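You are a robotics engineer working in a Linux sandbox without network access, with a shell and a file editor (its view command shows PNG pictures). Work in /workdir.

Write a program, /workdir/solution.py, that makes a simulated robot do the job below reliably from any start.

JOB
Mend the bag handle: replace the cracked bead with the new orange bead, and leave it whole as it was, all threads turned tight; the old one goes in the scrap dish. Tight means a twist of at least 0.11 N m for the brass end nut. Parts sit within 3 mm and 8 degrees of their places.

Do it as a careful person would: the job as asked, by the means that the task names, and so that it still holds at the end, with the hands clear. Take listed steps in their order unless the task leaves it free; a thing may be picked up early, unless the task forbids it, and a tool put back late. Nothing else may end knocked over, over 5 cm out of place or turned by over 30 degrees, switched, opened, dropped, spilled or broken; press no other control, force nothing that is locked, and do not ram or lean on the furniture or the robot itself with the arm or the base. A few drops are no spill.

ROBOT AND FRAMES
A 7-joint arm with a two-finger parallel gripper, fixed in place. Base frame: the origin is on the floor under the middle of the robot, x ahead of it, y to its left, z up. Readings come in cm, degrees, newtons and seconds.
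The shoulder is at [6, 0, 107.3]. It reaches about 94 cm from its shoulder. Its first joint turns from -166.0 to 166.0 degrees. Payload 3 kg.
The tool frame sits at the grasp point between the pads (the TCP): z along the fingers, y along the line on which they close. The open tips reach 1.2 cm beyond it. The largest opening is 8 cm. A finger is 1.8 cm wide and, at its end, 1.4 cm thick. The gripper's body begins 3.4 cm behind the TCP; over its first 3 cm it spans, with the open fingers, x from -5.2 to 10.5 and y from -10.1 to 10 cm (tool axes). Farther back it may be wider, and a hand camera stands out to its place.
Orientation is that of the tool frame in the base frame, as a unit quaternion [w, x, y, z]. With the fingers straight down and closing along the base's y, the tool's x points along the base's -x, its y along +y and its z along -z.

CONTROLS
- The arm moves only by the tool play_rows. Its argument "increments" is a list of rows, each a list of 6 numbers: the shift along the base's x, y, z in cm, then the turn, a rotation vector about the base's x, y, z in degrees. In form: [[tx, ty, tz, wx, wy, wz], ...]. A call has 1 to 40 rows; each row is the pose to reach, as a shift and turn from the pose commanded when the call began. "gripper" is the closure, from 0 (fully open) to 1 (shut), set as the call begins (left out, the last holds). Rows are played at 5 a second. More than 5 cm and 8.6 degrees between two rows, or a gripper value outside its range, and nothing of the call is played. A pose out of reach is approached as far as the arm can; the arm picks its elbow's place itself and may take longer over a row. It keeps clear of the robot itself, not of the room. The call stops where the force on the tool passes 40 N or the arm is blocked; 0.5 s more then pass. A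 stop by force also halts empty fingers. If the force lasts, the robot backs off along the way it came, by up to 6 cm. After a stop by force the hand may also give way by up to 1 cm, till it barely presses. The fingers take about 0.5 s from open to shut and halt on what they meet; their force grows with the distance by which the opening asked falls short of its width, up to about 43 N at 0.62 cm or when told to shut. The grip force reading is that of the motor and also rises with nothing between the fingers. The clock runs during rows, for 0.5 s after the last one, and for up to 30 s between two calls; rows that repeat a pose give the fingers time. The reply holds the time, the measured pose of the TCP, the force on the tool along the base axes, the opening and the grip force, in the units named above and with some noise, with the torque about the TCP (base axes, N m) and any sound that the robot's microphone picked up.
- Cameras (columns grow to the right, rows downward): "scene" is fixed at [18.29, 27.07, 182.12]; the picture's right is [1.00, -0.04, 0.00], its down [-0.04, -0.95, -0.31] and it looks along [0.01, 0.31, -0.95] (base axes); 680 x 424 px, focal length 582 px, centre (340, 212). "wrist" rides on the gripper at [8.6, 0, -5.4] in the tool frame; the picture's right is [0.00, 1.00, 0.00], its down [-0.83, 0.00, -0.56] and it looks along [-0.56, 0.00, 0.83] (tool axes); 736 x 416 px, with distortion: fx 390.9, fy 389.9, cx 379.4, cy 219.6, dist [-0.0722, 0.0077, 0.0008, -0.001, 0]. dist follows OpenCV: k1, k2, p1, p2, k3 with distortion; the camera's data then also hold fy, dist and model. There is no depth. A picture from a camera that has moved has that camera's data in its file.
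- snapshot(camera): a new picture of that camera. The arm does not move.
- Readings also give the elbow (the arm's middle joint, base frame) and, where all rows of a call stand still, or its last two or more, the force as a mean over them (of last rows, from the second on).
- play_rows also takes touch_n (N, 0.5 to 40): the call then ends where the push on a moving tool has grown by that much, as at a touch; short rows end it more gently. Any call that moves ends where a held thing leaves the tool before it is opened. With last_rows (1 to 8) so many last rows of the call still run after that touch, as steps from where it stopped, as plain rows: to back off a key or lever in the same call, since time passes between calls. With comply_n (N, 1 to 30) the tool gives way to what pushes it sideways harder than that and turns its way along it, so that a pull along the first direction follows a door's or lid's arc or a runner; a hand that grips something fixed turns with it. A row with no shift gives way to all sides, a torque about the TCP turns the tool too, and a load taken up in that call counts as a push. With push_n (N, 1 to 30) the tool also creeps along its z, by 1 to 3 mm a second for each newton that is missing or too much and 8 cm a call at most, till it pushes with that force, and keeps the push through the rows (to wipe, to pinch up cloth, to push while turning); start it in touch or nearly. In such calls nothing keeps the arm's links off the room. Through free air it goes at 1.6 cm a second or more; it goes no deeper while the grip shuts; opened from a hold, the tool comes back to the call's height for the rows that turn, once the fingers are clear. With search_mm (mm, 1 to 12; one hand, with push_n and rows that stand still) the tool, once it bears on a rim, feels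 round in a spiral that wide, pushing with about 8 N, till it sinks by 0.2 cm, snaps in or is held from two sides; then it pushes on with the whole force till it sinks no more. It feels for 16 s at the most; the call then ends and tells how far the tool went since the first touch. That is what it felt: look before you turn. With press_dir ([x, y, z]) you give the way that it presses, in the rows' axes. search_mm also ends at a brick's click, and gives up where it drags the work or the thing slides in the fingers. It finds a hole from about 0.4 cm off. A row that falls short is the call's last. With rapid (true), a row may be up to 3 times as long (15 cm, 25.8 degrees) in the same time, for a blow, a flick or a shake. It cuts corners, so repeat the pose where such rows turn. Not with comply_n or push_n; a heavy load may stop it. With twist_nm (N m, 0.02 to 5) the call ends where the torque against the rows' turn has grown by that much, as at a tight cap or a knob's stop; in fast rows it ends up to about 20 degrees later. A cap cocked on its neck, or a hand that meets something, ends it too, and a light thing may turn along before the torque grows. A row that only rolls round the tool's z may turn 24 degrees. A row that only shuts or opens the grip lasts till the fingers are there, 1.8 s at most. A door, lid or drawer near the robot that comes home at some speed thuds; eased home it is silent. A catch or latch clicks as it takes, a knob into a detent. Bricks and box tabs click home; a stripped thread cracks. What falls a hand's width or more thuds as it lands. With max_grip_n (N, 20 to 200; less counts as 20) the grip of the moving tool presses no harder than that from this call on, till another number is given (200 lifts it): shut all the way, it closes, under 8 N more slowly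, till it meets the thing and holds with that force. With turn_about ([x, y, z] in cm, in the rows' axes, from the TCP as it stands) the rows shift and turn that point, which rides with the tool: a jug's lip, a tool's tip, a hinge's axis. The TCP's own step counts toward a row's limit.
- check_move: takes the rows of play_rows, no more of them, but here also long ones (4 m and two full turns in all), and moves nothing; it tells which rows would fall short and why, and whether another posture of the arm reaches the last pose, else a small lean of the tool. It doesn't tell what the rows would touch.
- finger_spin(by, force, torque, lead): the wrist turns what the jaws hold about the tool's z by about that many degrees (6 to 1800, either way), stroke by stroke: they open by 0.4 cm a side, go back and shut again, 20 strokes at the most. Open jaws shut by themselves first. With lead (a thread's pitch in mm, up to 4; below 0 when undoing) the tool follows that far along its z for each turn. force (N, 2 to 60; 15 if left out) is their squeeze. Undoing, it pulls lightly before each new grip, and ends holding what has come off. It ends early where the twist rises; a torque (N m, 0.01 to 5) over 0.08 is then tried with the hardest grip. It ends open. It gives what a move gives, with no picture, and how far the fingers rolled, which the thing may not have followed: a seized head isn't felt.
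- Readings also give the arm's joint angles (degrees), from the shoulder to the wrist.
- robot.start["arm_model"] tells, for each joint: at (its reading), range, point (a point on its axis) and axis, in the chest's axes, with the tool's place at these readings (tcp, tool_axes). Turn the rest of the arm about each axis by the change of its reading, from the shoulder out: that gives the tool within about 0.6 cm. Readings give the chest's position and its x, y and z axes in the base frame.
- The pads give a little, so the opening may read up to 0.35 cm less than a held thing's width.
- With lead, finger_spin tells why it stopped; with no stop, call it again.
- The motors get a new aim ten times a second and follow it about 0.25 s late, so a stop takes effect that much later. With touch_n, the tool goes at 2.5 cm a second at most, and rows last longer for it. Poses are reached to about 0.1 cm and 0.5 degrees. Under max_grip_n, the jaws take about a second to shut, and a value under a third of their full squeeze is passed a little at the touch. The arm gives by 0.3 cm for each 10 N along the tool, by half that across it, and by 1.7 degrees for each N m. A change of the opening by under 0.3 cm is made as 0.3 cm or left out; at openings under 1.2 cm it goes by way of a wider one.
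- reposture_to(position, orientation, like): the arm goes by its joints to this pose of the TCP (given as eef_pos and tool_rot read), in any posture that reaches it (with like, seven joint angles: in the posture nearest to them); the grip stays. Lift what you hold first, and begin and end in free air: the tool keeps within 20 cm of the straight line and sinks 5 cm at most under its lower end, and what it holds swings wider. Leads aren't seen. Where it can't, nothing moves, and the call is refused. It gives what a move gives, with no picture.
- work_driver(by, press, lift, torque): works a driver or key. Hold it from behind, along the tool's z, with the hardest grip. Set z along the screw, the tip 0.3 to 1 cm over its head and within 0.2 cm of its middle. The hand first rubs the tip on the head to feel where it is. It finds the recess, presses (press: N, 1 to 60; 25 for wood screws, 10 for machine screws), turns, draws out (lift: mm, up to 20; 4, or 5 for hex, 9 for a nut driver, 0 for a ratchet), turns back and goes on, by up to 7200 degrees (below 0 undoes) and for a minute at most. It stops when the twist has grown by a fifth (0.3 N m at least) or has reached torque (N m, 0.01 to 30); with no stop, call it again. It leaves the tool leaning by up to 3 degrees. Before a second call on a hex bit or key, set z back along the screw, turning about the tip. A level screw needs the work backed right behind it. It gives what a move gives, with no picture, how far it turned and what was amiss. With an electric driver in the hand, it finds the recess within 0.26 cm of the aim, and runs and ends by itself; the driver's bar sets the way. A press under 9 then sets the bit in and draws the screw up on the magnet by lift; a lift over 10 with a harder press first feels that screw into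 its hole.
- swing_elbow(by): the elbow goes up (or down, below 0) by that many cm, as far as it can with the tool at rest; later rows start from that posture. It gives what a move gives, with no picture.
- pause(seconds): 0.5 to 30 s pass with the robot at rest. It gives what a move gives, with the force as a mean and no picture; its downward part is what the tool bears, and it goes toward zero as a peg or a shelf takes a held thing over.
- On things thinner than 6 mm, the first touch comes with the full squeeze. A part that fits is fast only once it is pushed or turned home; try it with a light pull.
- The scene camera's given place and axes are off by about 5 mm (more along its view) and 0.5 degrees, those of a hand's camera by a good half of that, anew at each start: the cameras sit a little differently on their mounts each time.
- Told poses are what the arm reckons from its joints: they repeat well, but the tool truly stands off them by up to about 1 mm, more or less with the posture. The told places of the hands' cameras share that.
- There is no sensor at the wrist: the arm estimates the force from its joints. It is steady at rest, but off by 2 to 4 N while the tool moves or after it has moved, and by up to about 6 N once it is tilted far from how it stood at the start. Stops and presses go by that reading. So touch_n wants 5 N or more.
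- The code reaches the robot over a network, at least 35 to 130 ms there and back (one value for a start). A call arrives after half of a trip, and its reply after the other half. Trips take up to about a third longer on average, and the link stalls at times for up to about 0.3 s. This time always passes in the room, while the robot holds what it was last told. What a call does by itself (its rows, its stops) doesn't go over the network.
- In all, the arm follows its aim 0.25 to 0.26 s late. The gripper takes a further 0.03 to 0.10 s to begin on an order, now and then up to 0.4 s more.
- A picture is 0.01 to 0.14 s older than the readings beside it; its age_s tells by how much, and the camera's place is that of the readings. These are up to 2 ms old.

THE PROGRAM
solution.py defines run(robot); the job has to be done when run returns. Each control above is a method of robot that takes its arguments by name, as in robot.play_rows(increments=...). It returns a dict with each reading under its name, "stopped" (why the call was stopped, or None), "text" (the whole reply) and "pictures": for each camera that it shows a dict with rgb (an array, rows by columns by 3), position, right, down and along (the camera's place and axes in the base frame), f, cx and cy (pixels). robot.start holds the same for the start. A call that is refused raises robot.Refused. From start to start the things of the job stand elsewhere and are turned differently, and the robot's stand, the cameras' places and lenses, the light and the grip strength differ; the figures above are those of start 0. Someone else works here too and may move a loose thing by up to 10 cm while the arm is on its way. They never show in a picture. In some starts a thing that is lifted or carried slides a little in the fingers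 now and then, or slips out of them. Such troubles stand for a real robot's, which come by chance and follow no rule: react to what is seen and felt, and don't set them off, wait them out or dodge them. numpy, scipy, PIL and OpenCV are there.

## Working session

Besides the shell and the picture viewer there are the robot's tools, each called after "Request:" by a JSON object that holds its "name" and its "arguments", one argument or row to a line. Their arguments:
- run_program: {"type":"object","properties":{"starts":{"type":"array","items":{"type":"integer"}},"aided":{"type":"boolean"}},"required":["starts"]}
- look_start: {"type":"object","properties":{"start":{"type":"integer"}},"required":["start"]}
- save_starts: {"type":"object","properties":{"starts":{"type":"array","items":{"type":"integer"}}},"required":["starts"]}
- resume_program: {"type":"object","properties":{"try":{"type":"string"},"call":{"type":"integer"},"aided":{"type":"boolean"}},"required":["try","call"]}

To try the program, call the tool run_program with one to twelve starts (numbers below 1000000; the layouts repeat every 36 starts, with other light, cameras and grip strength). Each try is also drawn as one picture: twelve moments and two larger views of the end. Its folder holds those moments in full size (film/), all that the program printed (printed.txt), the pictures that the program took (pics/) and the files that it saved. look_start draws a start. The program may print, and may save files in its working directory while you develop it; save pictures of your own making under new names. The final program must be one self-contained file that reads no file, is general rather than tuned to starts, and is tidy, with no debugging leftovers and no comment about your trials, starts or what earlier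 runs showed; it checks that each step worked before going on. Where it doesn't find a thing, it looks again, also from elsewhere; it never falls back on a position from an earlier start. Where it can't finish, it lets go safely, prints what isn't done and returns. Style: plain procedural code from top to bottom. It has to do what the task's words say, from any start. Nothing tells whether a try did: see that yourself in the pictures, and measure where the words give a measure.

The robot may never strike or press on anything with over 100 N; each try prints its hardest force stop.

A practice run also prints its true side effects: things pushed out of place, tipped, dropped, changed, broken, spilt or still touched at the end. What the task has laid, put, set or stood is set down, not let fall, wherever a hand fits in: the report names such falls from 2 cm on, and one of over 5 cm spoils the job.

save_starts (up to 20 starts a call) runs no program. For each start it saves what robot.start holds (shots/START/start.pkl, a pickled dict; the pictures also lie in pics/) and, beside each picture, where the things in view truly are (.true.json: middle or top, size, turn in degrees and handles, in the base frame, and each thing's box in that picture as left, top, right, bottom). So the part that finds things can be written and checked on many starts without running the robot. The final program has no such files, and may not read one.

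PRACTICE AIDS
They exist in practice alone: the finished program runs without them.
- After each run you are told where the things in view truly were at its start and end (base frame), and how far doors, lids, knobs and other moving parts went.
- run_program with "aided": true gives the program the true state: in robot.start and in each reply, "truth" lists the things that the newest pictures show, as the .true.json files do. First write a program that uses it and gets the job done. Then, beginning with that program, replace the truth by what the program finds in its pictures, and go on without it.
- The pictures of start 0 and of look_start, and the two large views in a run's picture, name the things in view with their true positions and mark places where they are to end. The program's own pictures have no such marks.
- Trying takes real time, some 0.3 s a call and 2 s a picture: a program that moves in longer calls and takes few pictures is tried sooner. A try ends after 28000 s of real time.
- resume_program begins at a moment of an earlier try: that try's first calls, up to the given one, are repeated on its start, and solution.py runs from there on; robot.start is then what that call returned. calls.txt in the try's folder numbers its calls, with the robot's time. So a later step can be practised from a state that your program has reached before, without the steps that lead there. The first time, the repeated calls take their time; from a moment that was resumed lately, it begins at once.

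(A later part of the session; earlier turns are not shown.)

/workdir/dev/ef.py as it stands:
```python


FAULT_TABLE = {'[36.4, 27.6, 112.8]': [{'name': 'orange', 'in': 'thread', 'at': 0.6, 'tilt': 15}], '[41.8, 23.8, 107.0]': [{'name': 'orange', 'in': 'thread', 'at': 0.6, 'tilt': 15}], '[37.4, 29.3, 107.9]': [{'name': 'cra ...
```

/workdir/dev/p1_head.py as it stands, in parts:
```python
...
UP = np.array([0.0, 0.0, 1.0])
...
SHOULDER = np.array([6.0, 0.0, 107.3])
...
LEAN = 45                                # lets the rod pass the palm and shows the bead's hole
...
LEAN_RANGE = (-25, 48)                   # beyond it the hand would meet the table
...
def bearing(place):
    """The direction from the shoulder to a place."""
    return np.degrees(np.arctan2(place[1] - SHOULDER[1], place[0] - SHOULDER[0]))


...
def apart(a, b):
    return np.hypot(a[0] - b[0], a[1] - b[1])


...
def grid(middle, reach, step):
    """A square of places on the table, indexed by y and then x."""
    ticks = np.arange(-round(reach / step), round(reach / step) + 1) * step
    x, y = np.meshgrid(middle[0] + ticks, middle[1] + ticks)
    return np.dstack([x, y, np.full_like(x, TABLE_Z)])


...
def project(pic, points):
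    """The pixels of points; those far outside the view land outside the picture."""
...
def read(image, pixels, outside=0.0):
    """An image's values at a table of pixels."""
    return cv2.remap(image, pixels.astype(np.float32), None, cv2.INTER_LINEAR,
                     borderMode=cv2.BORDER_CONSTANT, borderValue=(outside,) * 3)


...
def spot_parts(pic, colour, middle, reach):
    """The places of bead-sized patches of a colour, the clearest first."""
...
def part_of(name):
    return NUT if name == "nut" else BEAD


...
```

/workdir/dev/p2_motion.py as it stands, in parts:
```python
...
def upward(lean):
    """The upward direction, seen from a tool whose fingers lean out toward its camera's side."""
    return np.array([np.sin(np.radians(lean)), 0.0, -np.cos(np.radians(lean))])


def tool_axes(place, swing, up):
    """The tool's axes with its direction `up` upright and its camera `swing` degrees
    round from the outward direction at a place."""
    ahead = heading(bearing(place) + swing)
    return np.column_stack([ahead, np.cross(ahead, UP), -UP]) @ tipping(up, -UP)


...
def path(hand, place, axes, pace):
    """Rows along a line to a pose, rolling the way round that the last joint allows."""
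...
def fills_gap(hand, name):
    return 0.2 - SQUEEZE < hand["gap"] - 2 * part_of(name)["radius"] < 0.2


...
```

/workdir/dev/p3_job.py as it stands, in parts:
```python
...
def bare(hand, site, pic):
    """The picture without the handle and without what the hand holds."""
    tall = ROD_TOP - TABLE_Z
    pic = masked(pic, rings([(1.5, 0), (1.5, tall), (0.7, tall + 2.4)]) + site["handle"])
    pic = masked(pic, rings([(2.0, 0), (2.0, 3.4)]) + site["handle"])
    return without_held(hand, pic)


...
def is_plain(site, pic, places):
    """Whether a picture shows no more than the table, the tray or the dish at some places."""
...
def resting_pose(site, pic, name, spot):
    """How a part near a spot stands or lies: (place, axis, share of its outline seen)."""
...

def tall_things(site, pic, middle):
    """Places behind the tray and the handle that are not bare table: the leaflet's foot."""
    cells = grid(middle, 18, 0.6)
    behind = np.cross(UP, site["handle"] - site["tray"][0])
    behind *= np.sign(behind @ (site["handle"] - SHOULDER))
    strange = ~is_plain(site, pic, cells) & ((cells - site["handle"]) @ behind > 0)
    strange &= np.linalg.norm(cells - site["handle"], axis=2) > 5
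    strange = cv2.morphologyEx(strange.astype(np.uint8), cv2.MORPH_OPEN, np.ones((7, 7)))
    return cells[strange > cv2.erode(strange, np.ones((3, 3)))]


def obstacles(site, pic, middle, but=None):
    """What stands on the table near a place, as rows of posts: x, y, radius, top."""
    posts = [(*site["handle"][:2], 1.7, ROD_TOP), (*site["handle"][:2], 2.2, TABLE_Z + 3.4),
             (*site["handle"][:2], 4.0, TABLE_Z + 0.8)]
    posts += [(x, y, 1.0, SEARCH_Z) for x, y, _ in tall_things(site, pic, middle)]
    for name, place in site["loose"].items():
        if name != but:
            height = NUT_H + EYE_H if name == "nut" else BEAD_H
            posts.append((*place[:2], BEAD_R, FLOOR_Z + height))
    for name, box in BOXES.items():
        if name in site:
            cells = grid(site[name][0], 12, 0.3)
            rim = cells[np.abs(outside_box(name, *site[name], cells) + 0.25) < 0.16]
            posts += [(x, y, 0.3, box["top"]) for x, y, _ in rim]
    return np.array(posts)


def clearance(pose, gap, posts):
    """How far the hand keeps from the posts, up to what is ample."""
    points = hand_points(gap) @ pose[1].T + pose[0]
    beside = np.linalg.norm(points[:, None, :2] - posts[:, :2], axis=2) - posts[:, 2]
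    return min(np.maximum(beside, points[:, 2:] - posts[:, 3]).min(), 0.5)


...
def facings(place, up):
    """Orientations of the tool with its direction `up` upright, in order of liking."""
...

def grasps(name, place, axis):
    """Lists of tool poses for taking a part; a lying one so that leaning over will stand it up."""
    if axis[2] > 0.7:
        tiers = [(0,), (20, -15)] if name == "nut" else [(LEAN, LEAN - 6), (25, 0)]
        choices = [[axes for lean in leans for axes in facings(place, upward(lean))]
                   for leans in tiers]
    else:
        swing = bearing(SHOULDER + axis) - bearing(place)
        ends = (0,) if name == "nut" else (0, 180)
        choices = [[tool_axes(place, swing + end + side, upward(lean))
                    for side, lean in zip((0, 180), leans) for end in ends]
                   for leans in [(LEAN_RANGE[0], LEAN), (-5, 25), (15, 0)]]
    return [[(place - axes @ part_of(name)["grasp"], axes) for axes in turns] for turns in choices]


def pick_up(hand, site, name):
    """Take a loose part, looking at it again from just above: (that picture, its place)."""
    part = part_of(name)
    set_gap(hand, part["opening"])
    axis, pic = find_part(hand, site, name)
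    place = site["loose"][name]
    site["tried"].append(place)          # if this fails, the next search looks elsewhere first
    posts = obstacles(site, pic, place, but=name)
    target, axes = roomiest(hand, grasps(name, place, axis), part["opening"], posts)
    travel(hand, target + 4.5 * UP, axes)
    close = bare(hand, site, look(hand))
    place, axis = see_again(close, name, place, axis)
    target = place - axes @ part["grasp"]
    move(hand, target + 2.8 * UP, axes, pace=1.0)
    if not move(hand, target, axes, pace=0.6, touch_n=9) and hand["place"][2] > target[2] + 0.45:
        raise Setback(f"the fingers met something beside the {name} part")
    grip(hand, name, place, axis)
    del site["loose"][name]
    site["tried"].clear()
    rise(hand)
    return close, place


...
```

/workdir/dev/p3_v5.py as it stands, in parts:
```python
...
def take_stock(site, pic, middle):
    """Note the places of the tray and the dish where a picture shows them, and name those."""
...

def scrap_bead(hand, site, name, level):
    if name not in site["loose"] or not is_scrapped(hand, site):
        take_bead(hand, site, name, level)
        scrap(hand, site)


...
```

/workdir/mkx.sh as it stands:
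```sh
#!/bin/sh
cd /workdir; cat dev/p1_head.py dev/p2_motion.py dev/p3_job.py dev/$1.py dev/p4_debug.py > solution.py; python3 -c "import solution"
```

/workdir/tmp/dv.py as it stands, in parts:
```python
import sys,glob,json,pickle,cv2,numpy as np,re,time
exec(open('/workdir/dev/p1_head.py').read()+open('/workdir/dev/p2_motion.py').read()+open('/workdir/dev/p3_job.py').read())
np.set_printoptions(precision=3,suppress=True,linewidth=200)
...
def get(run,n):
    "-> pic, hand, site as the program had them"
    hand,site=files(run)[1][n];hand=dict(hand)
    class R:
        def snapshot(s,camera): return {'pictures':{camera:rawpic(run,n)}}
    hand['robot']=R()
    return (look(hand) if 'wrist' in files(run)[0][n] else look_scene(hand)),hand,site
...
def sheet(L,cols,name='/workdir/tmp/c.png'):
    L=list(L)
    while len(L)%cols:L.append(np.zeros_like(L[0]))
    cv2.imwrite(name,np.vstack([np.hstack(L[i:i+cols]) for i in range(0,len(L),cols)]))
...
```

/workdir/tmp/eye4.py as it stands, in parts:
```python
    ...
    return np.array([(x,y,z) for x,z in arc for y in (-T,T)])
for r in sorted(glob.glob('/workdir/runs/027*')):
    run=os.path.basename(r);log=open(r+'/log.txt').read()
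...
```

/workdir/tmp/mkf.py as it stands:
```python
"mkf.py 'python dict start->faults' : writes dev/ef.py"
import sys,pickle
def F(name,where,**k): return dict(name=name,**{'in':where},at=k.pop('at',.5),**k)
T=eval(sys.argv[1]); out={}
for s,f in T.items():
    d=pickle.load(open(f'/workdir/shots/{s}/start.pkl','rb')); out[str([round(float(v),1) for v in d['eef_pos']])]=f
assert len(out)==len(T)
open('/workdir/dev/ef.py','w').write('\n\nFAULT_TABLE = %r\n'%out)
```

Request:
{"name": "run_program", "arguments": {
  "starts": [41,77,62,44,48,53,82,93],
  "aided": true
}}

```text
start 41: the program ran to its end; ended at 495 s after 179 calls; force stops 0; side effects: handle end on the floor; picture: runs/037_start41/film.png
truly, at the start (base frame, cm): cream bead middle [45.5, 55.0, 78.3], turned 0.0 degrees; green bead middle [45.5, 55.0, 80.5], turned 0.0 degrees; orange bead middle [13.0, 48.5, 75.6], turned 0.0 degrees; green bead middle [45.5, 55.0, 84.9], turned 0.0 degrees; cream bead middle [45.5, 55.0, 87.1], turned 0.0 degrees; handle rod middle [45.5, 55.0, 81.7], turned 0.0 degrees; brass end nut middle [45.5, 55.0, 89.8], turned 0.0 degrees; cracked bead middle [45.5, 55.0, 82.7], turned 0.0 degrees; scrap dish top [33.9, 56.0, 74.5], turned -81.0 degrees; bead tray middle [17.5, 47.5, 74.5], turned 0.0 degrees
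truly, at the end (base frame, cm): cream bead middle [45.5, 55.0, 78.3], turned 0.0 degrees; green bead middle [45.5, 55.0, 80.5], turned 0.0 degrees; orange bead middle [13.0, 48.5, 75.6], turned 0.0 degrees; green bead middle [45.5, 55.0, 84.9], turned 0.0 degrees; cream bead middle [45.5, 55.0, 87.1], turned 1.0 degrees; cracked bead middle [45.5, 55.0, 82.7], turned 0.0 degrees; scrap dish top [33.6, 56.3, 74.5], turned -82.0 degrees; scrap dish middle [33.6, 56.3, 75.3], turned -82.0 degrees; bead tray middle [17.5, 47.5, 74.5], turned 0.0 degrees
FAULT nut park find_box; #39 Setback in taking the nut off: the part slipped out of the fingers.
#55 Setback in taking the nut off: the nut part was not found.
#70 Setback in taking the nut off: the nut part was not found.
#85 Setback in taking the nut off: the nut part was not found.
#100 Setback in taking the nut off: the nut part was not found.
#115 Setback in taking the nut off: the nut part was not found.
#130 Setback in taking the nut off: the nut part was not found.
#145 Setback in taking the nut off: the nut part was not found.
#160 Setback in taking the nut off: the nut part was not found.
#175 Setback in taking the nut off: the nut part was not found.
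Not done: taking the nut off, taking the cream bead off, taking the green bead off, scrapping the cracked bead, threading the orange bead, threading the green bead, threading the cream bead, screwing the nut tight, checking the scrap dish.

start 77: the program ran to its end; ended at 503 s after 179 calls; force stops 0; side effects: handle end on the floor; picture: runs/037_start77/film.png
truly, at the start (base frame, cm): cream bead middle [45.5, 55.0, 78.3], turned 0.0 degrees; green bead middle [45.5, 55.0, 80.5], turned 0.0 degrees; orange bead middle [13.0, 48.5, 75.6], turned 0.0 degrees; green bead middle [45.5, 55.0, 84.9], turned 0.0 degrees; cream bead middle [45.5, 55.0, 87.1], turned 0.0 degrees; handle rod middle [45.5, 55.0, 81.7], turned 0.0 degrees; brass end nut middle [45.5, 55.0, 89.8], turned 0.0 degrees; cracked bead middle [45.5, 55.0, 82.7], turned 0.0 degrees; scrap dish top [33.9, 56.0, 74.5], turned -81.0 degrees; scrap dish middle [33.9, 56.0, 75.3], turned -81.0 degrees; bead tray middle [17.5, 47.5, 74.5], turned 0.0 degrees
truly, at the end (base frame, cm): green bead middle [45.5, 55.0, 80.5], turned 0.0 degrees; orange bead middle [13.0, 48.5, 75.6], turned 0.0 degrees; green bead middle [45.5, 55.0, 84.9], turned 0.0 degrees; cream bead middle [45.5, 55.0, 87.1], turned 1.0 degrees; cracked bead middle [45.5, 55.0, 82.7], turned 0.0 degrees; scrap dish top [33.6, 56.3, 74.5], turned -82.0 degrees; scrap dish middle [33.6, 56.3, 75.3], turned -82.0 degrees; bead tray middle [17.5, 47.5, 74.5], turned 0.0 degrees
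FAULT nut park find_box; #39 Setback in taking the nut off: the part slipped out of the fingers.
#55 Setback in taking the nut off: the nut part was not found.
#70 Setback in taking the nut off: the nut part was not found.
#85 Setback in taking the nut off: the nut part was not found.
#100 Setback in taking the nut off: the nut part was not found.
#115 Setback in taking the nut off: the nut part was not found.
#130 Setback in taking the nut off: the nut part was not found.
#145 Setback in taking the nut off: the nut part was not found.
#160 Setback in taking the nut off: the nut part was not found.
#175 Setback in taking the nut off: the nut part was not found.
Not done: taking the nut off, taking the cream bead off, taking the green bead off, scrapping the cracked bead, threading the orange bead, threading the green bead, threading the cream bead, screwing the nut tight, checking the scrap dish.

start 62: the program ran to its end; ended at 869 s after 287 calls; force stops 0; side effects: none; picture: runs/037_start62/film.png
truly, at the start (base frame, cm): cream bead middle [35.5, 65.0, 78.3], turned 0.0 degrees; green bead middle [35.5, 65.0, 80.5], turned 0.0 degrees; orange bead middle [3.0, 58.5, 75.6], turned 0.0 degrees; green bead middle [35.5, 65.0, 84.9], turned 0.0 degrees; cream bead middle [35.5, 65.0, 87.1], turned 0.0 degrees; handle rod middle [35.5, 65.0, 81.7], turned 0.0 degrees; brass end nut middle [35.5, 65.0, 89.8], turned 0.0 degrees; cracked bead middle [35.5, 65.0, 82.7], turned 0.0 degrees; scrap dish top [23.6, 68.5, 74.5], turned -103.0 degrees
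truly, at the end (base frame, cm): cream bead middle [35.5, 65.0, 78.3], turned 0.0 degrees; green bead middle [35.5, 65.0, 80.5], turned 0.0 degrees; orange bead middle [35.5, 65.0, 82.7], turned -27.0 degrees; green bead middle [35.5, 65.0, 84.9], turned 5.0 degrees; cream bead middle [35.5, 65.0, 87.1], turned -20.0 degrees; handle rod middle [35.5, 65.0, 81.7], turned 0.0 degrees; brass end nut middle [35.5, 65.0, 89.8], turned 167.0 degrees; cracked bead middle [23.6, 68.7, 75.6], turned -25.0 degrees; scrap dish top [23.6, 68.5, 74.5], turned -103.0 degrees; scrap dish middle [23.6, 68.5, 75.3], turned -103.0 degrees; bead tray middle [7.3, 57.3, 74.5], turned 0.0 degrees; bag handle leaflet middle [-5.7, 92.1, 87.3], turned -1.0 degrees; repair slip middle [44.5, 88.0, 74.0], turned 7.0 degrees
FAULT nut park find_box; #39 Setback in taking the nut off: the part slipped out of the fingers.
#198 Setback in screwing the nut tight: the nut part needs a new grip.
#220 Setback in screwing the nut tight: the nut part needs a new grip.
#241 Setback in screwing the nut tight: the nut part needs a new grip.
The handle is mended, its nut is tight and the cracked bead is in the scrap dish.

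start 44: the program ran to its end; ended at 795 s after 262 calls; force stops 0; side effects: none; picture: runs/037_start44/film.png
truly, at the start (base frame, cm): cream bead middle [45.5, 65.0, 78.3], turned 0.0 degrees; green bead middle [45.5, 65.0, 80.5], turned 0.0 degrees; orange bead middle [13.0, 58.5, 75.6], turned 0.0 degrees; green bead middle [45.5, 65.0, 84.9], turned 0.0 degrees; cream bead middle [45.5, 65.0, 87.1], turned 0.0 degrees; handle rod middle [45.5, 65.0, 81.7], turned 0.0 degrees; brass end nut middle [45.5, 65.0, 89.8], turned 0.0 degrees; cracked bead middle [45.5, 65.0, 82.7], turned 0.0 degrees; scrap dish top [12.5, 72.5, 74.5], turned 0.0 degrees
truly, at the end (base frame, cm): cream bead middle [45.5, 65.0, 78.3], turned 0.0 degrees; handle rod middle [45.5, 65.0, 81.7], turned 0.0 degrees; cracked bead middle [12.4, 72.6, 75.6], turned -4.0 degrees; scrap dish top [12.5, 72.5, 74.5], turned 0.0 degrees; scrap dish middle [12.5, 72.5, 75.3], turned 0.0 degrees; bead tray middle [17.5, 57.5, 74.5], turned 0.0 degrees; bag handle leaflet middle [0.0, 95.7, 87.3], turned 8.0 degrees
FAULT nut start_nut; #186 Setback in screwing the nut tight: the part slipped out of the fingers.
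#208 Setback in screwing the nut tight: the nut part needs a new grip.
The handle is mended, its nut is tight and the cracked bead is in the scrap dish.

start 48: the program ran to its end; ended at 496 s after 191 calls; force stops 0; side effects: none; picture: runs/037_start48/film.png
truly, at the start (base frame, cm): cream bead middle [40.5, 65.0, 78.3], turned 0.0 degrees; green bead middle [40.5, 65.0, 80.5], turned 0.0 degrees; orange bead middle [8.0, 58.5, 75.6], turned 0.0 degrees; green bead middle [40.5, 65.0, 84.9], turned 0.0 degrees; cream bead middle [40.5, 65.0, 87.1], turned 0.0 degrees; handle rod middle [40.5, 65.0, 81.7], turned 0.0 degrees; brass end nut middle [40.5, 65.0, 89.8], turned 0.0 degrees; cracked bead middle [40.5, 65.0, 82.7], turned 0.0 degrees; scrap dish top [32.2, 73.5, 74.5], turned 75.0 degrees
truly, at the end (base frame, cm): cream bead middle [40.5, 65.0, 78.3], turned 0.0 degrees; green bead middle [40.5, 65.0, 80.5], turned 0.0 degrees; orange bead middle [33.7, 64.6, 75.2], turned 14.0 degrees; green bead middle [12.5, 60.0, 75.6], turned 21.0 degrees; cream bead middle [17.4, 55.2, 75.6], turned 31.0 degrees; handle rod middle [40.5, 65.0, 81.7], turned 0.0 degrees; brass end nut middle [17.6, 59.9, 76.1], turned -109.0 degrees; cracked bead middle [32.3, 73.8, 75.6], turned -26.0 degrees; scrap dish top [32.3, 73.8, 74.5], turned 76.0 degrees; scrap dish middle [32.3, 73.8, 75.3], turned 76.0 degrees; bead tray middle [12.5, 57.5, 74.5], turned 0.0 degrees; repair slip middle [49.5, 88.0, 74.0], turned 7.0 degrees
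FAULT orange thread; #115 Setback in threading the orange bead: the part slipped out of the fingers.
#123 Setback in threading the orange bead: the hand cannot get to the place.
#135 Setback in threading the orange bead: the orange part was not found.
#139 Setback in threading the orange bead: the hand cannot get to the place.
#151 Setback in threading the orange bead: the orange part was not found.
#155 Setback in threading the orange bead: the hand cannot get to the place.
#167 Setback in threading the orange bead: the orange part was not found.
#171 Setback in threading the orange bead: the hand cannot get to the place.
#183 Setback in threading the orange bead: the orange part was not found.
#187 Setback in threading the orange bead: the hand cannot get to the place.
Not done: threading the orange bead, threading the green bead, threading the cream bead, screwing the nut tight, checking the scrap dish.

start 53: the program ran to its end; ended at 719 s after 218 calls; force stops 0; side effects: none; picture: runs/037_start53/film.png
truly, at the start (base frame, cm): cream bead middle [40.5, 65.0, 78.3], turned 0.0 degrees; green bead middle [40.5, 65.0, 80.5], turned 0.0 degrees; green bead middle [40.5, 65.0, 84.9], turned 0.0 degrees; cream bead middle [40.5, 65.0, 87.1], turned 0.0 degrees; handle rod middle [40.5, 65.0, 81.7], turned 0.0 degrees; brass end nut middle [40.5, 65.0, 89.8], turned 0.0 degrees; cracked bead middle [40.5, 65.0, 82.7], turned 0.0 degrees; bead tray middle [12.5, 57.5, 74.5], turned 0.0 degrees; scrap dish middle [7.5, 72.5, 75.3], turned 0.0 degrees
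truly, at the end (base frame, cm): cream bead middle [40.5, 65.0, 78.3], turned 0.0 degrees; green bead middle [40.5, 65.0, 80.5], turned 0.0 degrees; orange bead middle [40.5, 65.0, 82.7], turned -26.0 degrees; green bead middle [40.5, 65.0, 84.9], turned -2.0 degrees; cream bead middle [40.5, 65.0, 87.1], turned -9.0 degrees; handle rod middle [40.5, 65.0, 81.7], turned 0.0 degrees; brass end nut middle [40.5, 65.0, 89.8], turned 7.0 degrees; cracked bead middle [7.3, 72.3, 75.6], turned 26.0 degrees; scrap dish top [7.5, 72.6, 74.5], turned 0.0 degrees; scrap dish middle [7.5, 72.6, 75.3], turned 0.0 degrees; bead tray middle [12.5, 57.5, 74.5], turned 0.0 degrees; bag handle leaflet middle [-4.1, 93.5, 87.3], turned 3.0 degrees
FAULT cream park find_box; #57 Setback in taking the cream bead off: the part slipped out of the fingers.
The handle is mended, its nut is tight and the cracked bead is in the scrap dish.

start 82: the program ran to its end; ended at 718 s after 222 calls; force stops 0; side effects: none; picture: runs/037_start82/film.png
truly, at the start (base frame, cm): cream bead middle [35.5, 65.0, 78.3], turned 0.0 degrees; green bead middle [35.5, 65.0, 80.5], turned 0.0 degrees; orange bead middle [3.0, 58.5, 75.6], turned 0.0 degrees; green bead middle [35.5, 65.0, 84.9], turned 0.0 degrees; cream bead middle [35.5, 65.0, 87.1], turned 0.0 degrees; handle rod middle [35.5, 65.0, 81.7], turned 0.0 degrees; brass end nut middle [35.5, 65.0, 89.8], turned 0.0 degrees; cracked bead middle [35.5, 65.0, 82.7], turned 0.0 degrees; scrap dish top [2.5, 72.5, 74.5], turned 0.0 degrees
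truly, at the end (base frame, cm): cream bead middle [35.5, 65.0, 78.3], turned 0.0 degrees; green bead middle [35.5, 65.0, 80.5], turned 0.0 degrees; orange bead middle [35.5, 65.0, 82.7], turned -27.0 degrees; green bead middle [35.5, 65.0, 84.9], turned -7.0 degrees; cream bead middle [35.5, 65.0, 87.1], turned -7.0 degrees; handle rod middle [35.5, 65.0, 81.7], turned 0.0 degrees; brass end nut middle [35.5, 65.0, 89.8], turned -180.0 degrees; cracked bead middle [2.5, 72.4, 75.6], turned -4.0 degrees; scrap dish top [2.5, 72.3, 74.5], turned 0.0 degrees; scrap dish middle [2.5, 72.3, 75.3], turned 0.0 degrees; bead tray middle [7.5, 57.5, 74.5], turned 0.0 degrees; bag handle leaflet middle [2.7, 101.7, 87.3], turned 4.0 degrees
FAULT nut park find_box; #39 Setback in taking the nut off: the part slipped out of the fingers.
The handle is mended, its nut is tight and the cracked bead is in the scrap dish.

start 93: the program ran to its end; ended at 559 s after 216 calls; force stops 0; side effects: handle bead old was dropped, not set down; picture: runs/037_start93/film.png
truly, at the start (base frame, cm): cream bead middle [35.5, 65.0, 78.3], turned 0.0 degrees; green bead middle [35.5, 65.0, 80.5], turned 0.0 degrees; orange bead middle [3.0, 58.5, 75.6], turned 0.0 degrees; green bead middle [35.5, 65.0, 84.9], turned 0.0 degrees; cream bead middle [35.5, 65.0, 87.1], turned 0.0 degrees; handle rod middle [35.5, 65.0, 81.7], turned 0.0 degrees; brass end nut middle [35.5, 65.0, 89.8], turned 0.0 degrees; cracked bead middle [35.5, 65.0, 82.7], turned 0.0 degrees; scrap dish top [21.4, 72.0, 74.5], turned -169.0 degrees
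truly, at the end (base frame, cm): cream bead middle [35.5, 65.0, 78.3], turned 0.0 degrees; green bead middle [35.5, 65.0, 80.5], turned 0.0 degrees; orange bead middle [3.0, 58.5, 75.6], turned 0.0 degrees; green bead middle [7.5, 55.2, 75.6], turned 36.0 degrees; cream bead middle [7.4, 59.9, 75.6], turned 24.0 degrees; handle rod middle [35.5, 65.0, 81.7], turned 0.0 degrees; brass end nut middle [13.7, 53.3, 75.4], turned 49.0 degrees; cracked bead middle [41.7, 78.8, 75.2], turned 69.0 degrees; scrap dish top [21.4, 72.1, 74.5], turned -168.0 degrees; scrap dish middle [21.4, 72.1, 75.3], turned -168.0 degrees; repair slip middle [44.5, 88.0, 74.0], turned 7.0 degrees; bead tray middle [7.5, 57.5, 74.5], turned 0.0 degrees; clutch bag middle [41.4, 100.6, 81.6], turned -12.0 degrees
#39 Setback in taking the nut off: the part slipped out of the fingers.
FAULT cracked scrap find_box; #110 Setback in scrapping the cracked bead: the part slipped out of the fingers.
#122 Setback in scrapping the cracked bead: the hand cannot get to the place.
#136 Setback in scrapping the cracked bead: the cracked part was not found.
#144 Setback in scrapping the cracked bead: the hand cannot get to the place.
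#158 Setback in scrapping the cracked bead: the cracked part was not found.
#166 Setback in scrapping the cracked bead: the hand cannot get to the place.
#181 Setback in scrapping the cracked bead: the cracked part was not found.
#190 Setback in scrapping the cracked bead: the hand cannot get to the place.
#204 Setback in scrapping the cracked bead: the cracked part was not found.
#212 Setback in scrapping the cracked bead: the hand cannot get to the place.
Not done: scrapping the cracked bead, threading the orange bead, threading the green bead, threading the cream bead, screwing the nut tight, checking the scrap dish.
```

```bash
cd /workdir && cat > tmp/t1.py <<'E'
exec(open('/workdir/tmp/dv.py').read().split("if __name__")[0])
ims=[]
for run,name in (('037_start48','orange'),('037_start93','cracked')):
    L=open(f'runs/{run}/log.txt').read().split('\n')
    i=[k for k,l in enumerate(L) if 'cannot get' in l][0]
    n=int([re.search(r'#(\d+) snap',l).group(1) for l in L[:i] if re.search(r'#(\d+) snap',l)][-1])
    print(run,n); print('\n'.join(l[:200] for l in L[i-7:i]))
    pic,hand,site=get(run,n)
    pic=bare(hand,site,pic)
    sp=spot_parts(pic,name,site['loose'][name],20)[0]
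    place,axis,sh=resting_pose(site,pic,name,sp); print(place,axis,sh)
    posts=obstacles(site,pic,place,but=name)
    tt=tall_things(site,pic,place); print(len(tt))
    for i,tier in enumerate(grasps(name,place,axis)):
        for pose in tier:
            print(i,pose[0],pose[1][:,2],'%.2f'%clearance(pose,3.4,posts), '%.2f'%clearance(pose,3.4,posts[posts[:,3]<100]))
    im=np.ascontiguousarray(pic['rgb'][...,::-1]).astype(np.uint8)
    for u in project(pic,tt): cv2.circle(im,tuple(int(v) for v in u),2,(255,0,255),-1)
    ims.append(im)
sheet(ims,2)
E
python3 tmp/t1.py
```

```text
037_start48 122
      = spot_box dish [33.49 64.51 74.  ] 30 -> [[32.09 73.71 74.  ], 76, 0.82]
      = spot_parts orange [33.49 64.51 74.  ] 2 -> [[33.49 64.51 75.5 ]]
      = tone_at arr(48, 3) -> [ 0.32  0.99 -0.02]
      = tone_at arr(48, 3) -> [ 0.3   0.68 -0.02]
      = resting_pose orange [33.49 64.51 75.5 ] -> [[33.53 64.55 75.28], [-0.27  0.96  0.02], 0.93]
    = find_part  -> [[-0.27  0.96  0.02], {}]
    #123 check would fall short: row 2, 3 (row 2: the arm is stretched; short by 1.4 cm and 15.0 degrees;
[33.533 64.552 75.281] [-0.271  0.963  0.015] 0.9264332039936168
0
0 [33.391 65.058 75.698] [ 0.114 -0.407 -0.906] -0.73 -0.73
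0 [33.675 64.046 75.698] [-0.114  0.407 -0.906] -1.15 -1.15
0 [33.476 64.756 75.917] [ 0.192 -0.681 -0.707] -0.15 -0.15
0 [33.59  64.348 75.917] [-0.192  0.681 -0.707] -1.30 -1.30
1 [33.438 64.89  75.852] [ 0.024 -0.084 -0.996] -1.38 -1.38
1 [33.628 64.214 75.852] [-0.024  0.084 -0.996] -0.99 -0.99
1 [33.538 64.534 75.951] [ 0.114 -0.407 -0.906] -0.74 -0.74
1 [33.528 64.569 75.951] [-0.114  0.407 -0.906] -1.39 -1.39
2 [33.497 64.681 75.938] [-0.07   0.249 -0.966] -0.92 -0.92
2 [33.569 64.422 75.938] [ 0.07  -0.249 -0.966] -1.29 -1.29
2 [33.614 64.263 75.881] [ 0.  0. -1.] -0.81 -0.81
2 [33.452 64.841 75.881] [ 0.  0. -1.] -1.32 -1.32
037_start93 121
      = spot_box dish [41.59 78.71 74.  ] 30 -> [[43.59 90.11 74.  ], 96, 0.23]
      = spot_parts cracked [41.59 78.71 74.  ] 2 -> [[41.59 78.91 75.5 ]]
      = tone_at arr(48, 3) -> [0.14 0.29 0.01]
      = tone_at arr(48, 3) -> [0.14 0.25 0.01]
      = resting_pose cracked [41.59 78.91 75.5 ] -> [[41.62 78.87 75.28], [0.48 0.87 0.04], 0.68]
    = find_part  -> [[0.48 0.87 0.04], {}]
    #122 check would fall short: row 2, 3, 4, 5 (row 2: the arm is stretched; short by 0.8 cm and 13.0 de
[41.615 78.868 75.28 ] [0.483 0.874 0.042] 0.6750051105344618
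89
0 [41.869 79.328 75.697] [-0.204 -0.37  -0.906] -0.90 0.50
0 [41.361 78.408 75.697] [ 0.204  0.37  -0.906] -0.01 -0.01
0 [41.718 79.054 75.916] [-0.342 -0.619 -0.707] -0.97 0.50
0 [41.512 78.683 75.916] [ 0.342  0.619 -0.707] -0.60 -0.60
1 [41.785 79.176 75.851] [-0.042 -0.076 -0.996] -0.93 0.50
1 [41.445 78.561 75.851] [ 0.042  0.076 -0.996] -0.26 0.50
1 [41.606 78.852 75.95 ] [-0.204 -0.37  -0.906] -0.92 0.50
1 [41.624 78.884 75.95 ] [ 0.204  0.37  -0.906] -0.89 0.50
2 [41.68  78.986 75.937] [ 0.125  0.227 -0.966] -0.82 0.50
2 [41.55  78.751 75.937] [-0.125 -0.227 -0.966] -0.90 0.50
2 [41.47  78.606 75.88 ] [ 0.  0. -1.] -0.69 0.50
2 [41.76  79.131 75.88 ] [ 0.  0. -1.] -0.89 0.50
```

View /workdir/tmp/c.png

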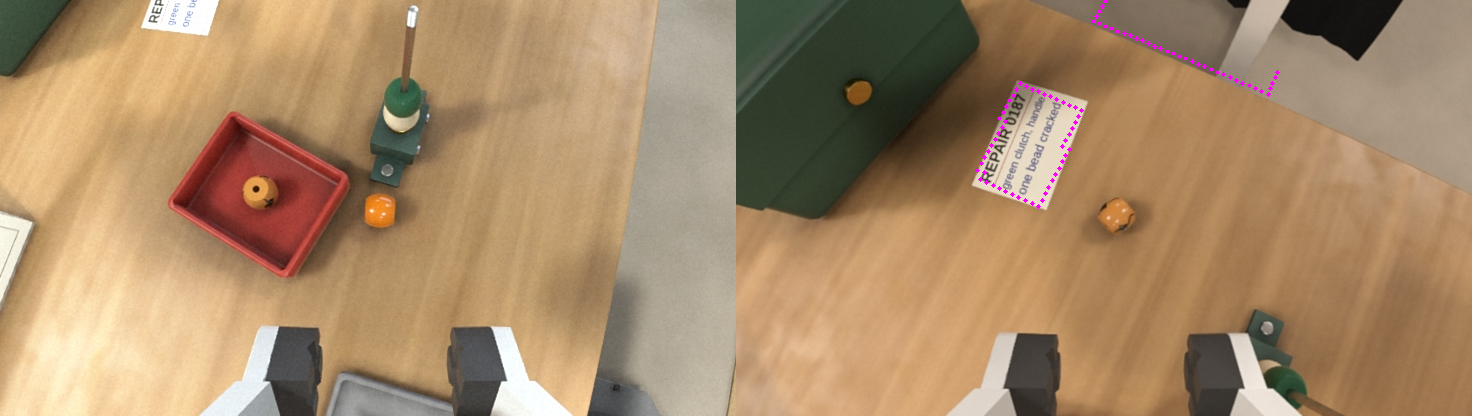

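```bash
cd /workdir && grep -n -E "^#|snap wrist|held \[|resting_pose nut|see_again nut|SETBACK pick|clearance|roomiest|> set_down|> pick_up|> park" runs/037_start62/log.txt | awk -F: '$1>0' | python3 -c "
import sys,re
on=0
for l in sys.stdin:
    m=re.search(r'#(\d+) snap',l)
    if m: n=int(m.group(1)); on=(38<n<66) or (185<n<270); 
    if not on: continue
    if m: b=re.search(r'brass\S*',l); print('#',n,b.group(0) if b else ''); continue
    print('   ',l.split(':',1)[1].strip()[:150])
" | head -120
```

```text
# 42 brass[28.9,58.1,74.8]/106/-27.0
    > pick_up nut
# 46 brass[28.9,58.1,74.8]/106/-27.0
    = resting_pose nut [29.03 58.49 75.5 ] -> [[29.3  59.03 75.04], [-0.36 -0.9  -0.26], 0.72]
# 48 brass[28.9,58.1,74.8]/106/-27.0
    = resting_pose nut [28.9  58.43 75.5 ] -> [[29.31 59.   75.04], [-0.39 -0.92  0.01], 0.70]
    = roomiest  -> [[29.28 58.94 75.87], R(-113,5.0)]
    clearance 0.50
# 53 brass[28.9,58.1,74.8]/106/-27.0
    = see_again nut [29.31 59.   75.04] [-0.39 -0.92  0.01] -> [[29.35 59.12 75.04], [-0.35 -0.89 -0.28]]
    held [-0.06  0.06  0.81] axis lean 101.3 side -1.8
    > park
# 60 brass[2.1,53.4,94.6]/56/142.0
    held [-0.07  0.11  0.88] axis lean 101.8 side -1.2
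    > set_down [[12.63 59.96 74.  ], [12.63 55.16 74.  ]]
    = roomiest  -> [[12.14 59.58 76.39], R(49,48.0)]
    clearance 0.50
    #67 play_r 7  t295 [12.21 59.54 92.61] F [-0.1  0.2  1.7] gap 2.88 0N q [ 85  15   0 128 -98  27 -54]
# 186 brass[14.2,61.5,75.5]/90/139.0
    > pick_up nut
# 189 brass[14.2,61.5,75.5]/90/139.0
    = resting_pose nut [13.97 61.4  75.5 ] -> [[13.8  60.75 75.54], [0.63 0.78 0.03], 0.66]
    = roomiest  -> [[13.8  60.75 76.37], R(-129,0.0)]
    clearance 0.07
# 194 brass[14.2,61.5,75.5]/90/139.0
    = see_again nut [13.8  60.75 75.54] [0.63 0.78 0.03] -> [[13.73 60.82 75.55], [0.66 0.75 0.04]]
    held [-0.02  0.04  0.86] axis lean -87.9 side -2.1
    > park
# 201 brass[1.1,52.4,93.2]/135/-69.0
    held [-0.01  0.06  0.87] axis lean -88.1 side -1.6
    > set_down [[12.57 60.   74.  ], [12.57 55.2  74.  ]]
    = roomiest  -> [[12.9  59.82 76.53], R(-36,25.0)]
    clearance 0.50
    > pick_up nut
# 211 brass[10.6,61.4,75.3]/106/-131.0
    = resting_pose nut [10.81 61.39 75.5 ] -> [[11.56 60.9  75.54], [-0.87  0.5   0.01], 0.68]
    = roomiest  -> [[11.56 60.9  76.37], R(-30,0.0)]
    clearance 0.07
# 216 brass[10.6,61.4,75.3]/106/-131.0
    = see_again nut [11.56 60.9  75.54] [-0.87  0.5   0.01] -> [[11.41 60.89 75.55], [-0.79  0.56 -0.25]]
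    held [-0.02 -0.04  0.79] axis lean -104.6 side -5.1
    > park
# 222 brass[1.2,52.5,93.1]/151/-72.0
    held [-0.01  0.06  0.73] axis lean -104.4 side -4.8
    > set_down [[12.41 54.99 74.  ], [ 7.41 59.79 74.  ]]
    = roomiest  -> [[12.7  54.85 76.31], R(-37,25.0)]
    clearance 0.50
    > pick_up nut
# 232 brass[11.2,55.9,75.3]/106/-133.0
    = resting_pose nut [11.59 55.85 75.5 ] -> [[12.15 55.36 75.54], [-0.83  0.54 -0.12], 0.74]
    = roomiest  -> [[11.65 55.68 76.13], R(-33,45.0)]
    clearance 0.50
# 237 brass[11.2,55.9,75.3]/106/-133.0
    = see_again nut [12.15 55.36 75.54] [-0.83  0.54 -0.12] -> [[12.13 55.31 75.54], [-0.8   0.58 -0.17]]
    held [-0.05 -0.    0.89] axis lean -55.0 side -3.0
    > park
# 243 brass[0.5,51.8,93.6]/106/-56.0
    held [-0.2   0.16  0.66] axis lean -57.7 side -1.0
    > set_down [[12.39 54.85 74.  ], [ 7.39 59.65 74.  ]]
    = roomiest  -> [[12.86 54.71 76.17], R(-37,25.0)]
    clearance 0.50
    > pick_up nut
# 253 brass[12.9,54.6,76.1]/0/-104.0
    = resting_pose nut [12.99 54.65 75.5 ] -> [[13.2  54.73 75.2 ], [-0.  0.  1.], 0.82]
    = roomiest  -> [[13.2  54.73 76.03], R(-7,0.0)]
    clearance 0.48
# 257 brass[12.9,54.6,76.1]/0/-104.0
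    = see_again nut [13.2  54.73 75.2 ] [-0.  0.  1.] -> [[12.99 54.58 75.2 ], [-0. -0.  1.]]
    held [-0.04 -0.01  0.78] axis lean -0.3 side 0.3
# 263 brass[36.8,63.5,92.8]/0/-165.0
    held [-0.03 -0.01  0.75] axis lean -0.6 side 0.0
```

```bash
cd /workdir && python3 - <<'E'
s=open('dev/p3_job.py').read()
old=s[s.index('def tall_things'):s.index('def obstacles')]
new='''def tall_things(site, pic, middle):
    """The edges of large things behind the tray and the handle, such as the leaflet."""
    step = 0.6
    cells = grid(middle, 22, step)
    behind = np.cross(UP, site["handle"] - site["tray"][0])
    behind *= np.sign(behind @ (site["handle"] - SHOULDER))
    strange = ~is_plain(site, pic, cells) & ((cells - site["handle"]) @ behind > 0)
    strange &= np.linalg.norm(cells - site["handle"], axis=2) > 5
    strange = cv2.morphologyEx(strange.astype(np.uint8), cv2.MORPH_OPEN, np.ones((7, 7)))
    _, patch, sizes, _ = cv2.connectedComponentsWithStats(strange)
    large = sizes[patch, cv2.CC_STAT_AREA] * step ** 2 > 70
    return cells[large & (strange > cv2.erode(strange, np.ones((3, 3))))]


'''
s=s.replace(old,new)
old=s[s.index('def grasps'):s.index('def pick_up')]
new='''def grasps(name, place, axis):
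    """Lists of tool poses for taking a part, the best first.

    A lying part is taken so that leaning over will stand it up, or else anyhow, to shift it.
    """
    tiers = [(0,), (20, -15)] if name == "nut" else [(LEAN, LEAN - 6), (25, 0)]
    choices = [[axes for lean in leans for axes in facings(place, upward(lean))] for leans in tiers]
    if axis[2] < 0.7:
        swing = bearing(SHOULDER + axis) - bearing(place)
        ends = (0,) if name == "nut" else (0, 180)
        choices = [[tool_axes(place, swing + end + side, upward(lean))
                    for side, lean in zip((0, 180), leans) for end in ends]
                   for leans in [(LEAN_RANGE[0], LEAN), (-5, 25), (15, 0)]]
        choices += [[axes for lean in (0, 25, LEAN) for axes in facings(place, upward(lean))
                     if abs(axes[:, 1] @ axis) < most] for most in (0.5, 0.8)]
    return [[(place - axes @ part_of(name)["grasp"], axes) for axes in turns] for turns in choices]


'''
s=s.replace(old,new)
open('dev/p3_job.py','w').write(s)
E
python3 tmp/t1.py | grep -v '^  ' | awk '{ if ($1 ~ /^[34]$/) { if ($(NF-1) > -0.3) print } else print }'
```

```text
037_start48 122
[33.533 64.552 75.281] [-0.271  0.963  0.015] 0.9264332039936168
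0
0 [33.391 65.058 75.698] [ 0.114 -0.407 -0.906] -0.73 -0.73
0 [33.675 64.046 75.698] [-0.114  0.407 -0.906] -1.15 -1.15
0 [33.476 64.756 75.917] [ 0.192 -0.681 -0.707] -0.15 -0.15
0 [33.59  64.348 75.917] [-0.192  0.681 -0.707] -1.30 -1.30
1 [33.438 64.89  75.852] [ 0.024 -0.084 -0.996] -1.38 -1.38
1 [33.628 64.214 75.852] [-0.024  0.084 -0.996] -0.99 -0.99
1 [33.538 64.534 75.951] [ 0.114 -0.407 -0.906] -0.74 -0.74
1 [33.528 64.569 75.951] [-0.114  0.407 -0.906] -1.39 -1.39
2 [33.497 64.681 75.938] [-0.07   0.249 -0.966] -0.92 -0.92
2 [33.569 64.422 75.938] [ 0.07  -0.249 -0.966] -1.29 -1.29
2 [33.614 64.263 75.881] [ 0.  0. -1.] -0.81 -0.81
2 [33.452 64.841 75.881] [ 0.  0. -1.] -1.32 -1.32
3 [33.471 64.755 75.917] [ 0.206 -0.677 -0.707] -0.12 -0.12
4 [33.542 64.568 75.951] [ 0.199  0.373 -0.906] 0.08 0.08
4 [33.546 64.539 75.951] [ 0.309 -0.289 -0.906] -0.18 -0.18
4 [33.346 64.652 75.917] [ 0.624 -0.333 -0.707] -0.20 -0.20
4 [33.433 64.365 75.917] [ 0.333  0.624 -0.707] 0.27 0.27
4 [33.378 64.697 75.917] [ 0.516 -0.483 -0.707] -0.22 -0.22
4 [33.471 64.755 75.917] [ 0.206 -0.677 -0.707] -0.12 -0.12
037_start93 121
[41.615 78.868 75.28 ] [0.483 0.874 0.042] 0.6750051105344618
57
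0 [41.869 79.328 75.697] [-0.204 -0.37  -0.906] 0.50 0.50
0 [41.361 78.408 75.697] [ 0.204  0.37  -0.906] -0.01 -0.01
0 [41.718 79.054 75.916] [-0.342 -0.619 -0.707] 0.50 0.50
0 [41.512 78.683 75.916] [ 0.342  0.619 -0.707] -0.60 -0.60
1 [41.785 79.176 75.851] [-0.042 -0.076 -0.996] 0.50 0.50
1 [41.445 78.561 75.851] [ 0.042  0.076 -0.996] 0.50 0.50
1 [41.606 78.852 75.95 ] [-0.204 -0.37  -0.906] 0.50 0.50
1 [41.624 78.884 75.95 ] [ 0.204  0.37  -0.906] 0.50 0.50
2 [41.68  78.986 75.937] [ 0.125  0.227 -0.966] 0.50 0.50
2 [41.55  78.751 75.937] [-0.125 -0.227 -0.966] 0.50 0.50
2 [41.47  78.606 75.88 ] [ 0.  0. -1.] 0.50 0.50
2 [41.76  79.131 75.88 ] [ 0.  0. -1.] 0.50 0.50
3 [41.492 78.595 75.88 ] [ 0.  0. -1.] 0.50 0.50
3 [41.371 78.693 75.88 ] [ 0.  0. -1.] 0.50 0.50
3 [41.629 78.88  75.95 ] [ 0.32   0.276 -0.906] 0.50 0.50
3 [41.625 78.883 75.95 ] [ 0.238  0.349 -0.906] 0.50 0.50
3 [41.621 78.886 75.95 ] [ 0.14   0.399 -0.906] 0.50 0.50
4 [41.492 78.595 75.88 ] [ 0.  0. -1.] 0.50 0.50
4 [41.645 78.57  75.88 ] [ 0.  0. -1.] 0.50 0.50
4 [41.371 78.693 75.88 ] [ 0.  0. -1.] 0.50 0.50
4 [41.632 78.876 75.95 ] [ 0.381  0.183 -0.906] 0.50 0.50
4 [41.633 78.872 75.95 ] [ 0.415  0.078 -0.906] 0.50 0.50
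4 [41.629 78.88  75.95 ] [ 0.32   0.276 -0.906] 0.50 0.50
4 [41.625 78.883 75.95 ] [ 0.238  0.349 -0.906] 0.50 0.50
4 [41.621 78.886 75.95 ] [ 0.14   0.399 -0.906] 0.50 0.50
4 [41.424 78.776 75.916] [ 0.637  0.307 -0.707] 0.00 0.00
4 [41.407 78.829 75.916] [ 0.695  0.131 -0.707] 0.50 0.50
```

```bash
cd /workdir && sed -i 's/return 0.2 - SQUEEZE < hand\["gap"\]/return 0.12 - SQUEEZE < hand["gap"]/' dev/p2_motion.py && grep -n "SQUEEZE" dev/p2_motion.py && grep -h -o "gap 1\.[0-9]* 0N" runs/03[1-7]*/log.txt | sort | uniq -c && cat > tmp/t2.py <<'E'
exec(open('/workdir/tmp/dv.py').read().split("if __name__")[0])
import os
src=open('/workdir/dev/p3_v5.py').read()
exec(src[src.index('def tall_things'):src.index('def obstacles')].replace('def tall_things','def tall_old'))
ims=[]
for d in sorted(glob.glob('/workdir/runs/027*')+glob.glob('/workdir/runs/031*')+glob.glob('/workdir/runs/037*')):
    run=os.path.basename(d); L=open(d+'/log.txt').read().split('\n'); n=None; ins=False
    for l in L:
        m=re.search(r'#(\d+) snap',l)
        if m: n=int(m.group(1))
        if '> scrap' in l and 'scrap_bead' not in l: ins=True
        if ins and '> set_down' in l:
            ins=False
            pic,hand,site=get(run,n); pic=bare(hand,site,pic); take_stock(site,pic,site['dish'][0]); mid=site['dish'][0]
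            a,b=tall_old(site,pic,mid),tall_things(site,pic,mid)
            f=lambda t: min([99]+[apart(p,mid) for p in t])
            print(run,n,'old %.1f new %.1f'%(f(a),f(b)))
            if abs(f(a)-f(b))>1 and f(a)<17:
                im=np.ascontiguousarray(pic['rgb'][...,::-1]).astype(np.uint8)
                for u in project(pic,a): cv2.circle(im,tuple(int(v) for v in u),3,(255,0,255),-1)
                for u in project(pic,b) if len(b) else []: cv2.circle(im,tuple(int(v) for v in u),2,(0,255,0),-1)
                ims.append(cv2.resize(im,None,fx=.7,fy=.7))
print(len(ims))
if ims: sheet(ims,3)
E
python3 tmp/t2.py
```

```text
61:    return 0.12 - SQUEEZE < hand["gap"] - 2 * part_of(name)["radius"] < 0.2
147:    play(hand, [STILL] * 3, gripper=1 - (2 * part["radius"] - SQUEEZE) / 8, max_grip_n=25)
      8 gap 1.28 0N
      8 gap 1.3 0N
      8 gap 1.31 0N
      3 gap 1.32 0N
      2 gap 1.33 0N
      3 gap 1.35 0N
      4 gap 1.36 0N
      2 gap 1.38 0N
      6 gap 1.39 0N
      2 gap 1.7 0N
      5 gap 1.75 0N
      7 gap 1.77 0N
      7 gap 1.78 0N
     10 gap 1.8 0N
      3 gap 1.82 0N
      2 gap 1.83 0N
      5 gap 1.84 0N
      2 gap 1.85 0N
      3 gap 1.98 0N
027_start14 90 old 7.8 new 7.8
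027_start18 90 old 99.0 new 99.0
027_start19 108 old 14.0 new 14.0
027_start22 100 old 99.0 new 99.0
027_start28 93 old 99.0 new 99.0
027_start33 91 old 8.4 new 8.4
027_start35 91 old 11.5 new 11.5
027_start5 91 old 99.0 new 99.0
031_start16 119 old 13.4 new 13.4
031_start17 100 old 12.6 new 12.6
031_start23 100 old 99.0 new 99.0
031_start24 91 old 15.6 new 15.6
031_start25 97 old 99.0 new 99.0
031_start26 92 old 17.0 new 17.0
031_start30 95 old 16.2 new 16.2
031_start32 100 old 12.0 new 12.0
037_start44 98 old 15.4 new 15.4
037_start48 91 old 99.0 new 99.0
037_start53 106 old 12.5 new 12.5
037_start62 111 old 16.5 new 16.5
037_start82 111 old 99.0 new 99.0
0
```

```bash
cd /workdir && for f in $(grep -l "gap 1.98 0N" runs/03[1-7]*/log.txt); do echo $f; grep -B3 -A3 "gap 1.98 0N" $f | cut -c1-220; done; grep -h -o "gap [12]\.[0-9]* [1-9][0-9]N" runs/03[1-7]*/log.txt | awk '{printf "%.1f\n",$2}' | sort | uniq -c
```

```text
runs/031_start17/log.txt
    = grip green [40.49 65.02 84.9 ] -> None
      held [-0.27 -0.    0.65] axis lean 44.8 side 0.1
    FAULT {'name': 'green', 'in': 'pull_off', 'at': 0.5, 'z': 91, 'skip': -1, 'used': 1}
    #72 play_r 16 {'touch_n': 11} t294 [40.25 64.98 91.2 ] F [0.4 0.8 0.3] gap 1.98 0N q [ 76  37 -12  98 -60  34 -76] STOP the held thing left the tool 
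    SETBACK pull_off the part slipped out of the fingers
  SETBACK remove_bead the part slipped out of the fingers
#73 play_r 2  t295 [40.25 64.98 92.57] F [1.7 1.  0.4] gap 1.98 0N q [ 76  35 -12  98 -59  35 -77]  
> remove_bead green 3 
  > bead_on_rod 3 
    #74 play_r 3  t296 [37.19 64.37 92.58] F [0.4 1.2 0.2] gap 1.98 0N q [ 79  33 -12 102 -62  36 -73]  
    #75 snap wrist orang[8.0,58.5,75.6]/0/0.0 green[40.5,65.0,84.9]/0/11.0 cream[12.6,60.0,75.6]/0/23.0 brass[15.5,57.6,76.1]/0/-169.0 crack[40.5,65.0,82.7]/0/0.0
    = measure_part shape [40.5 65.1 89.1] [0. 0. 1.] [0.10, 0.03, 2] -> [[40.46 65.07 89.1 ], [-0.02 -0.01  1.  ], 0.28]
    = measure_stack [40.5  65.1  74.01] 4 False -> [[40.41 65.02 74.01], 0.47]
      2 1.5
    424 1.9
     31 2.0
    326 2.3
    621 2.4
     69 2.5
```

```bash
cd /workdir && sed -i 's/return 0.12 - SQUEEZE < hand\["gap"\]/return 0.2 - SQUEEZE < hand["gap"]/' dev/p2_motion.py && for f in runs/0[23]*/log.txt; do grep -B1 -A1 "left the tool" $f | python3 -c "
import sys
L=sys.stdin.read().split('\n')
for i,l in enumerate(L):
    if 'left the tool' in l and 'FAULT' not in L[i-1]: print('$f'[5:-8],l.strip()[:190])
"; done; grep -h "left the tool" runs/033*/calls.txt | head
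```

```text
023_start10 #171 play_r 10  t432 [12.61 54.87 82.56] F [-0.4 -0.5  0.1] gap 0.0 q [ 82  24   2 126  -2  29 -59] STOP stopped in row 4: the held thing left the tool; the commanded pose is now the measure
027_start33 #178 play_r 10  t508 [22.93 55.43 84.97] F [-0.6  0.  -1.6] gap 0.0 q [ 69  25   4 121  -3  35  32] STOP stopped in row 5: the held thing left the tool
028_start15 #38 play_r 14  t226 [37.32 55.6  93.45] F [-1.1 -1.9  2.3] gap 0.0 q [  46   25   16  107   -9   49 -150] STOP stopped in row 6: the held thing left the tool heard: thud
028_start20 #179 play_r 10  t499 [17.58 49.83 83.54] F [ 0.9 -1.5  0.7] gap 0.0 q [ 48  20  26 135 -19  28  43] STOP stopped in row 5: the held thing left the tool
030_start37 #37 play_r 18  t249 [35.31 59.74 92.66] F [ 3.4 -1.  -0.5] gap 1.3 0N q [  26   38   45   99  -34   56 -182] STOP stopped in row 3: the held thing left the tool
030_start37 SETBACK nut_on_rod the arm was stopped: stopped in row 3: the held thing left the tool; the commanded pose is now the measured one
030_start37 SETBACK remove_nut the arm was stopped: stopped in row 3: the held thing left the tool; the commanded pose is now the measured one
030_start38 #206 play_r 10  t547 [12.48 55.13 87.78] F [0.2 0.1 1.6] gap 1.3 0N q [ 76  18   8 126  -4  36   3] STOP stopped in row 7: the held thing left the tool
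030_start38 #226 play_r 3  t590 [34.8  58.37 93.57] F [-1.   1.   0.5] gap 1.3 0N q [ 64  26   0 103   0  50   0] STOP stopped in row 3: the held thing left the tool
030_start38 SETBACK nut_on_rod the arm was stopped: stopped in row 3: the held thing left the tool; the commanded pose is now the measured one
030_start38 SETBACK add_nut the arm was stopped: stopped in row 3: the held thing left the tool; the commanded pose is now the measured one
031_start16 #37 play_r 18  t228 [40.43 64.71 92.42] F [0.  1.1 0.1] gap 1.3 0N q [  46   44   22   79  -18   60 -158] STOP stopped in row 5: the held thing left the tool
031_start16 SETBACK nut_on_rod the arm was stopped: stopped in row 5: the held thing left the tool; the commanded pose is now the measured one
031_start16 SETBACK remove_nut the arm was stopped: stopped in row 5: the held thing left the tool; the commanded pose is now the measured one
035_start43 #73 play_r 16 {'touch_n': 11} t296 [35.32 64.88 90.42] F [-1.7 -0.7 -0.5] gap 1.8 0N q [ 70  34   0 102 -72  37 -69] STOP stopped in row 11: the held thing left the tool
036_start62 #38 play_r 18  t226 [35.2  64.22 93.1 ] F [-0.2  0.3  1. ] gap 1.33 0N q [  49   38   21   87  -15   58 -105] STOP stopped in row 12: the held thing left the tool
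036_start62 SETBACK nut_on_rod the arm was stopped: stopped in row 12: the held thing left the tool; the commanded pose is now the measured one
036_start62 SETBACK remove_nut the arm was stopped: stopped in row 12: the held thing left the tool; the commanded pose is now the measured one
037_start93 #39 play_r 15  t224 [25.35 60.15 93.59] F [2.1 1.  1.7] gap 1.35 0N q [  63   23   10  108   -5   49 -144] STOP stopped in row 8: the held thing left the tool heard: thud
```

```bash
cd /workdir && python3 tmp/mkf.py "{48:[F('orange','thread',at=.6,tilt=15)],84:[F('orange','thread',at=.6,tilt=15)],93:[F('cracked','scrap find_box',at=.5,tilt=10)],57:[F('cracked','scrap find_box',at=.2,tilt=-10)],45:[F('green','thread',at=.8,tilt=0)],50:[F('nut','park find_box',at=.15,tilt=0)],67:[F('cream','thread',at=.7,tilt=0)],70:[F('green','park find_box',at=.2,tilt=0)]}" && ./mkx.sh ef
```

```text
(no output)
```

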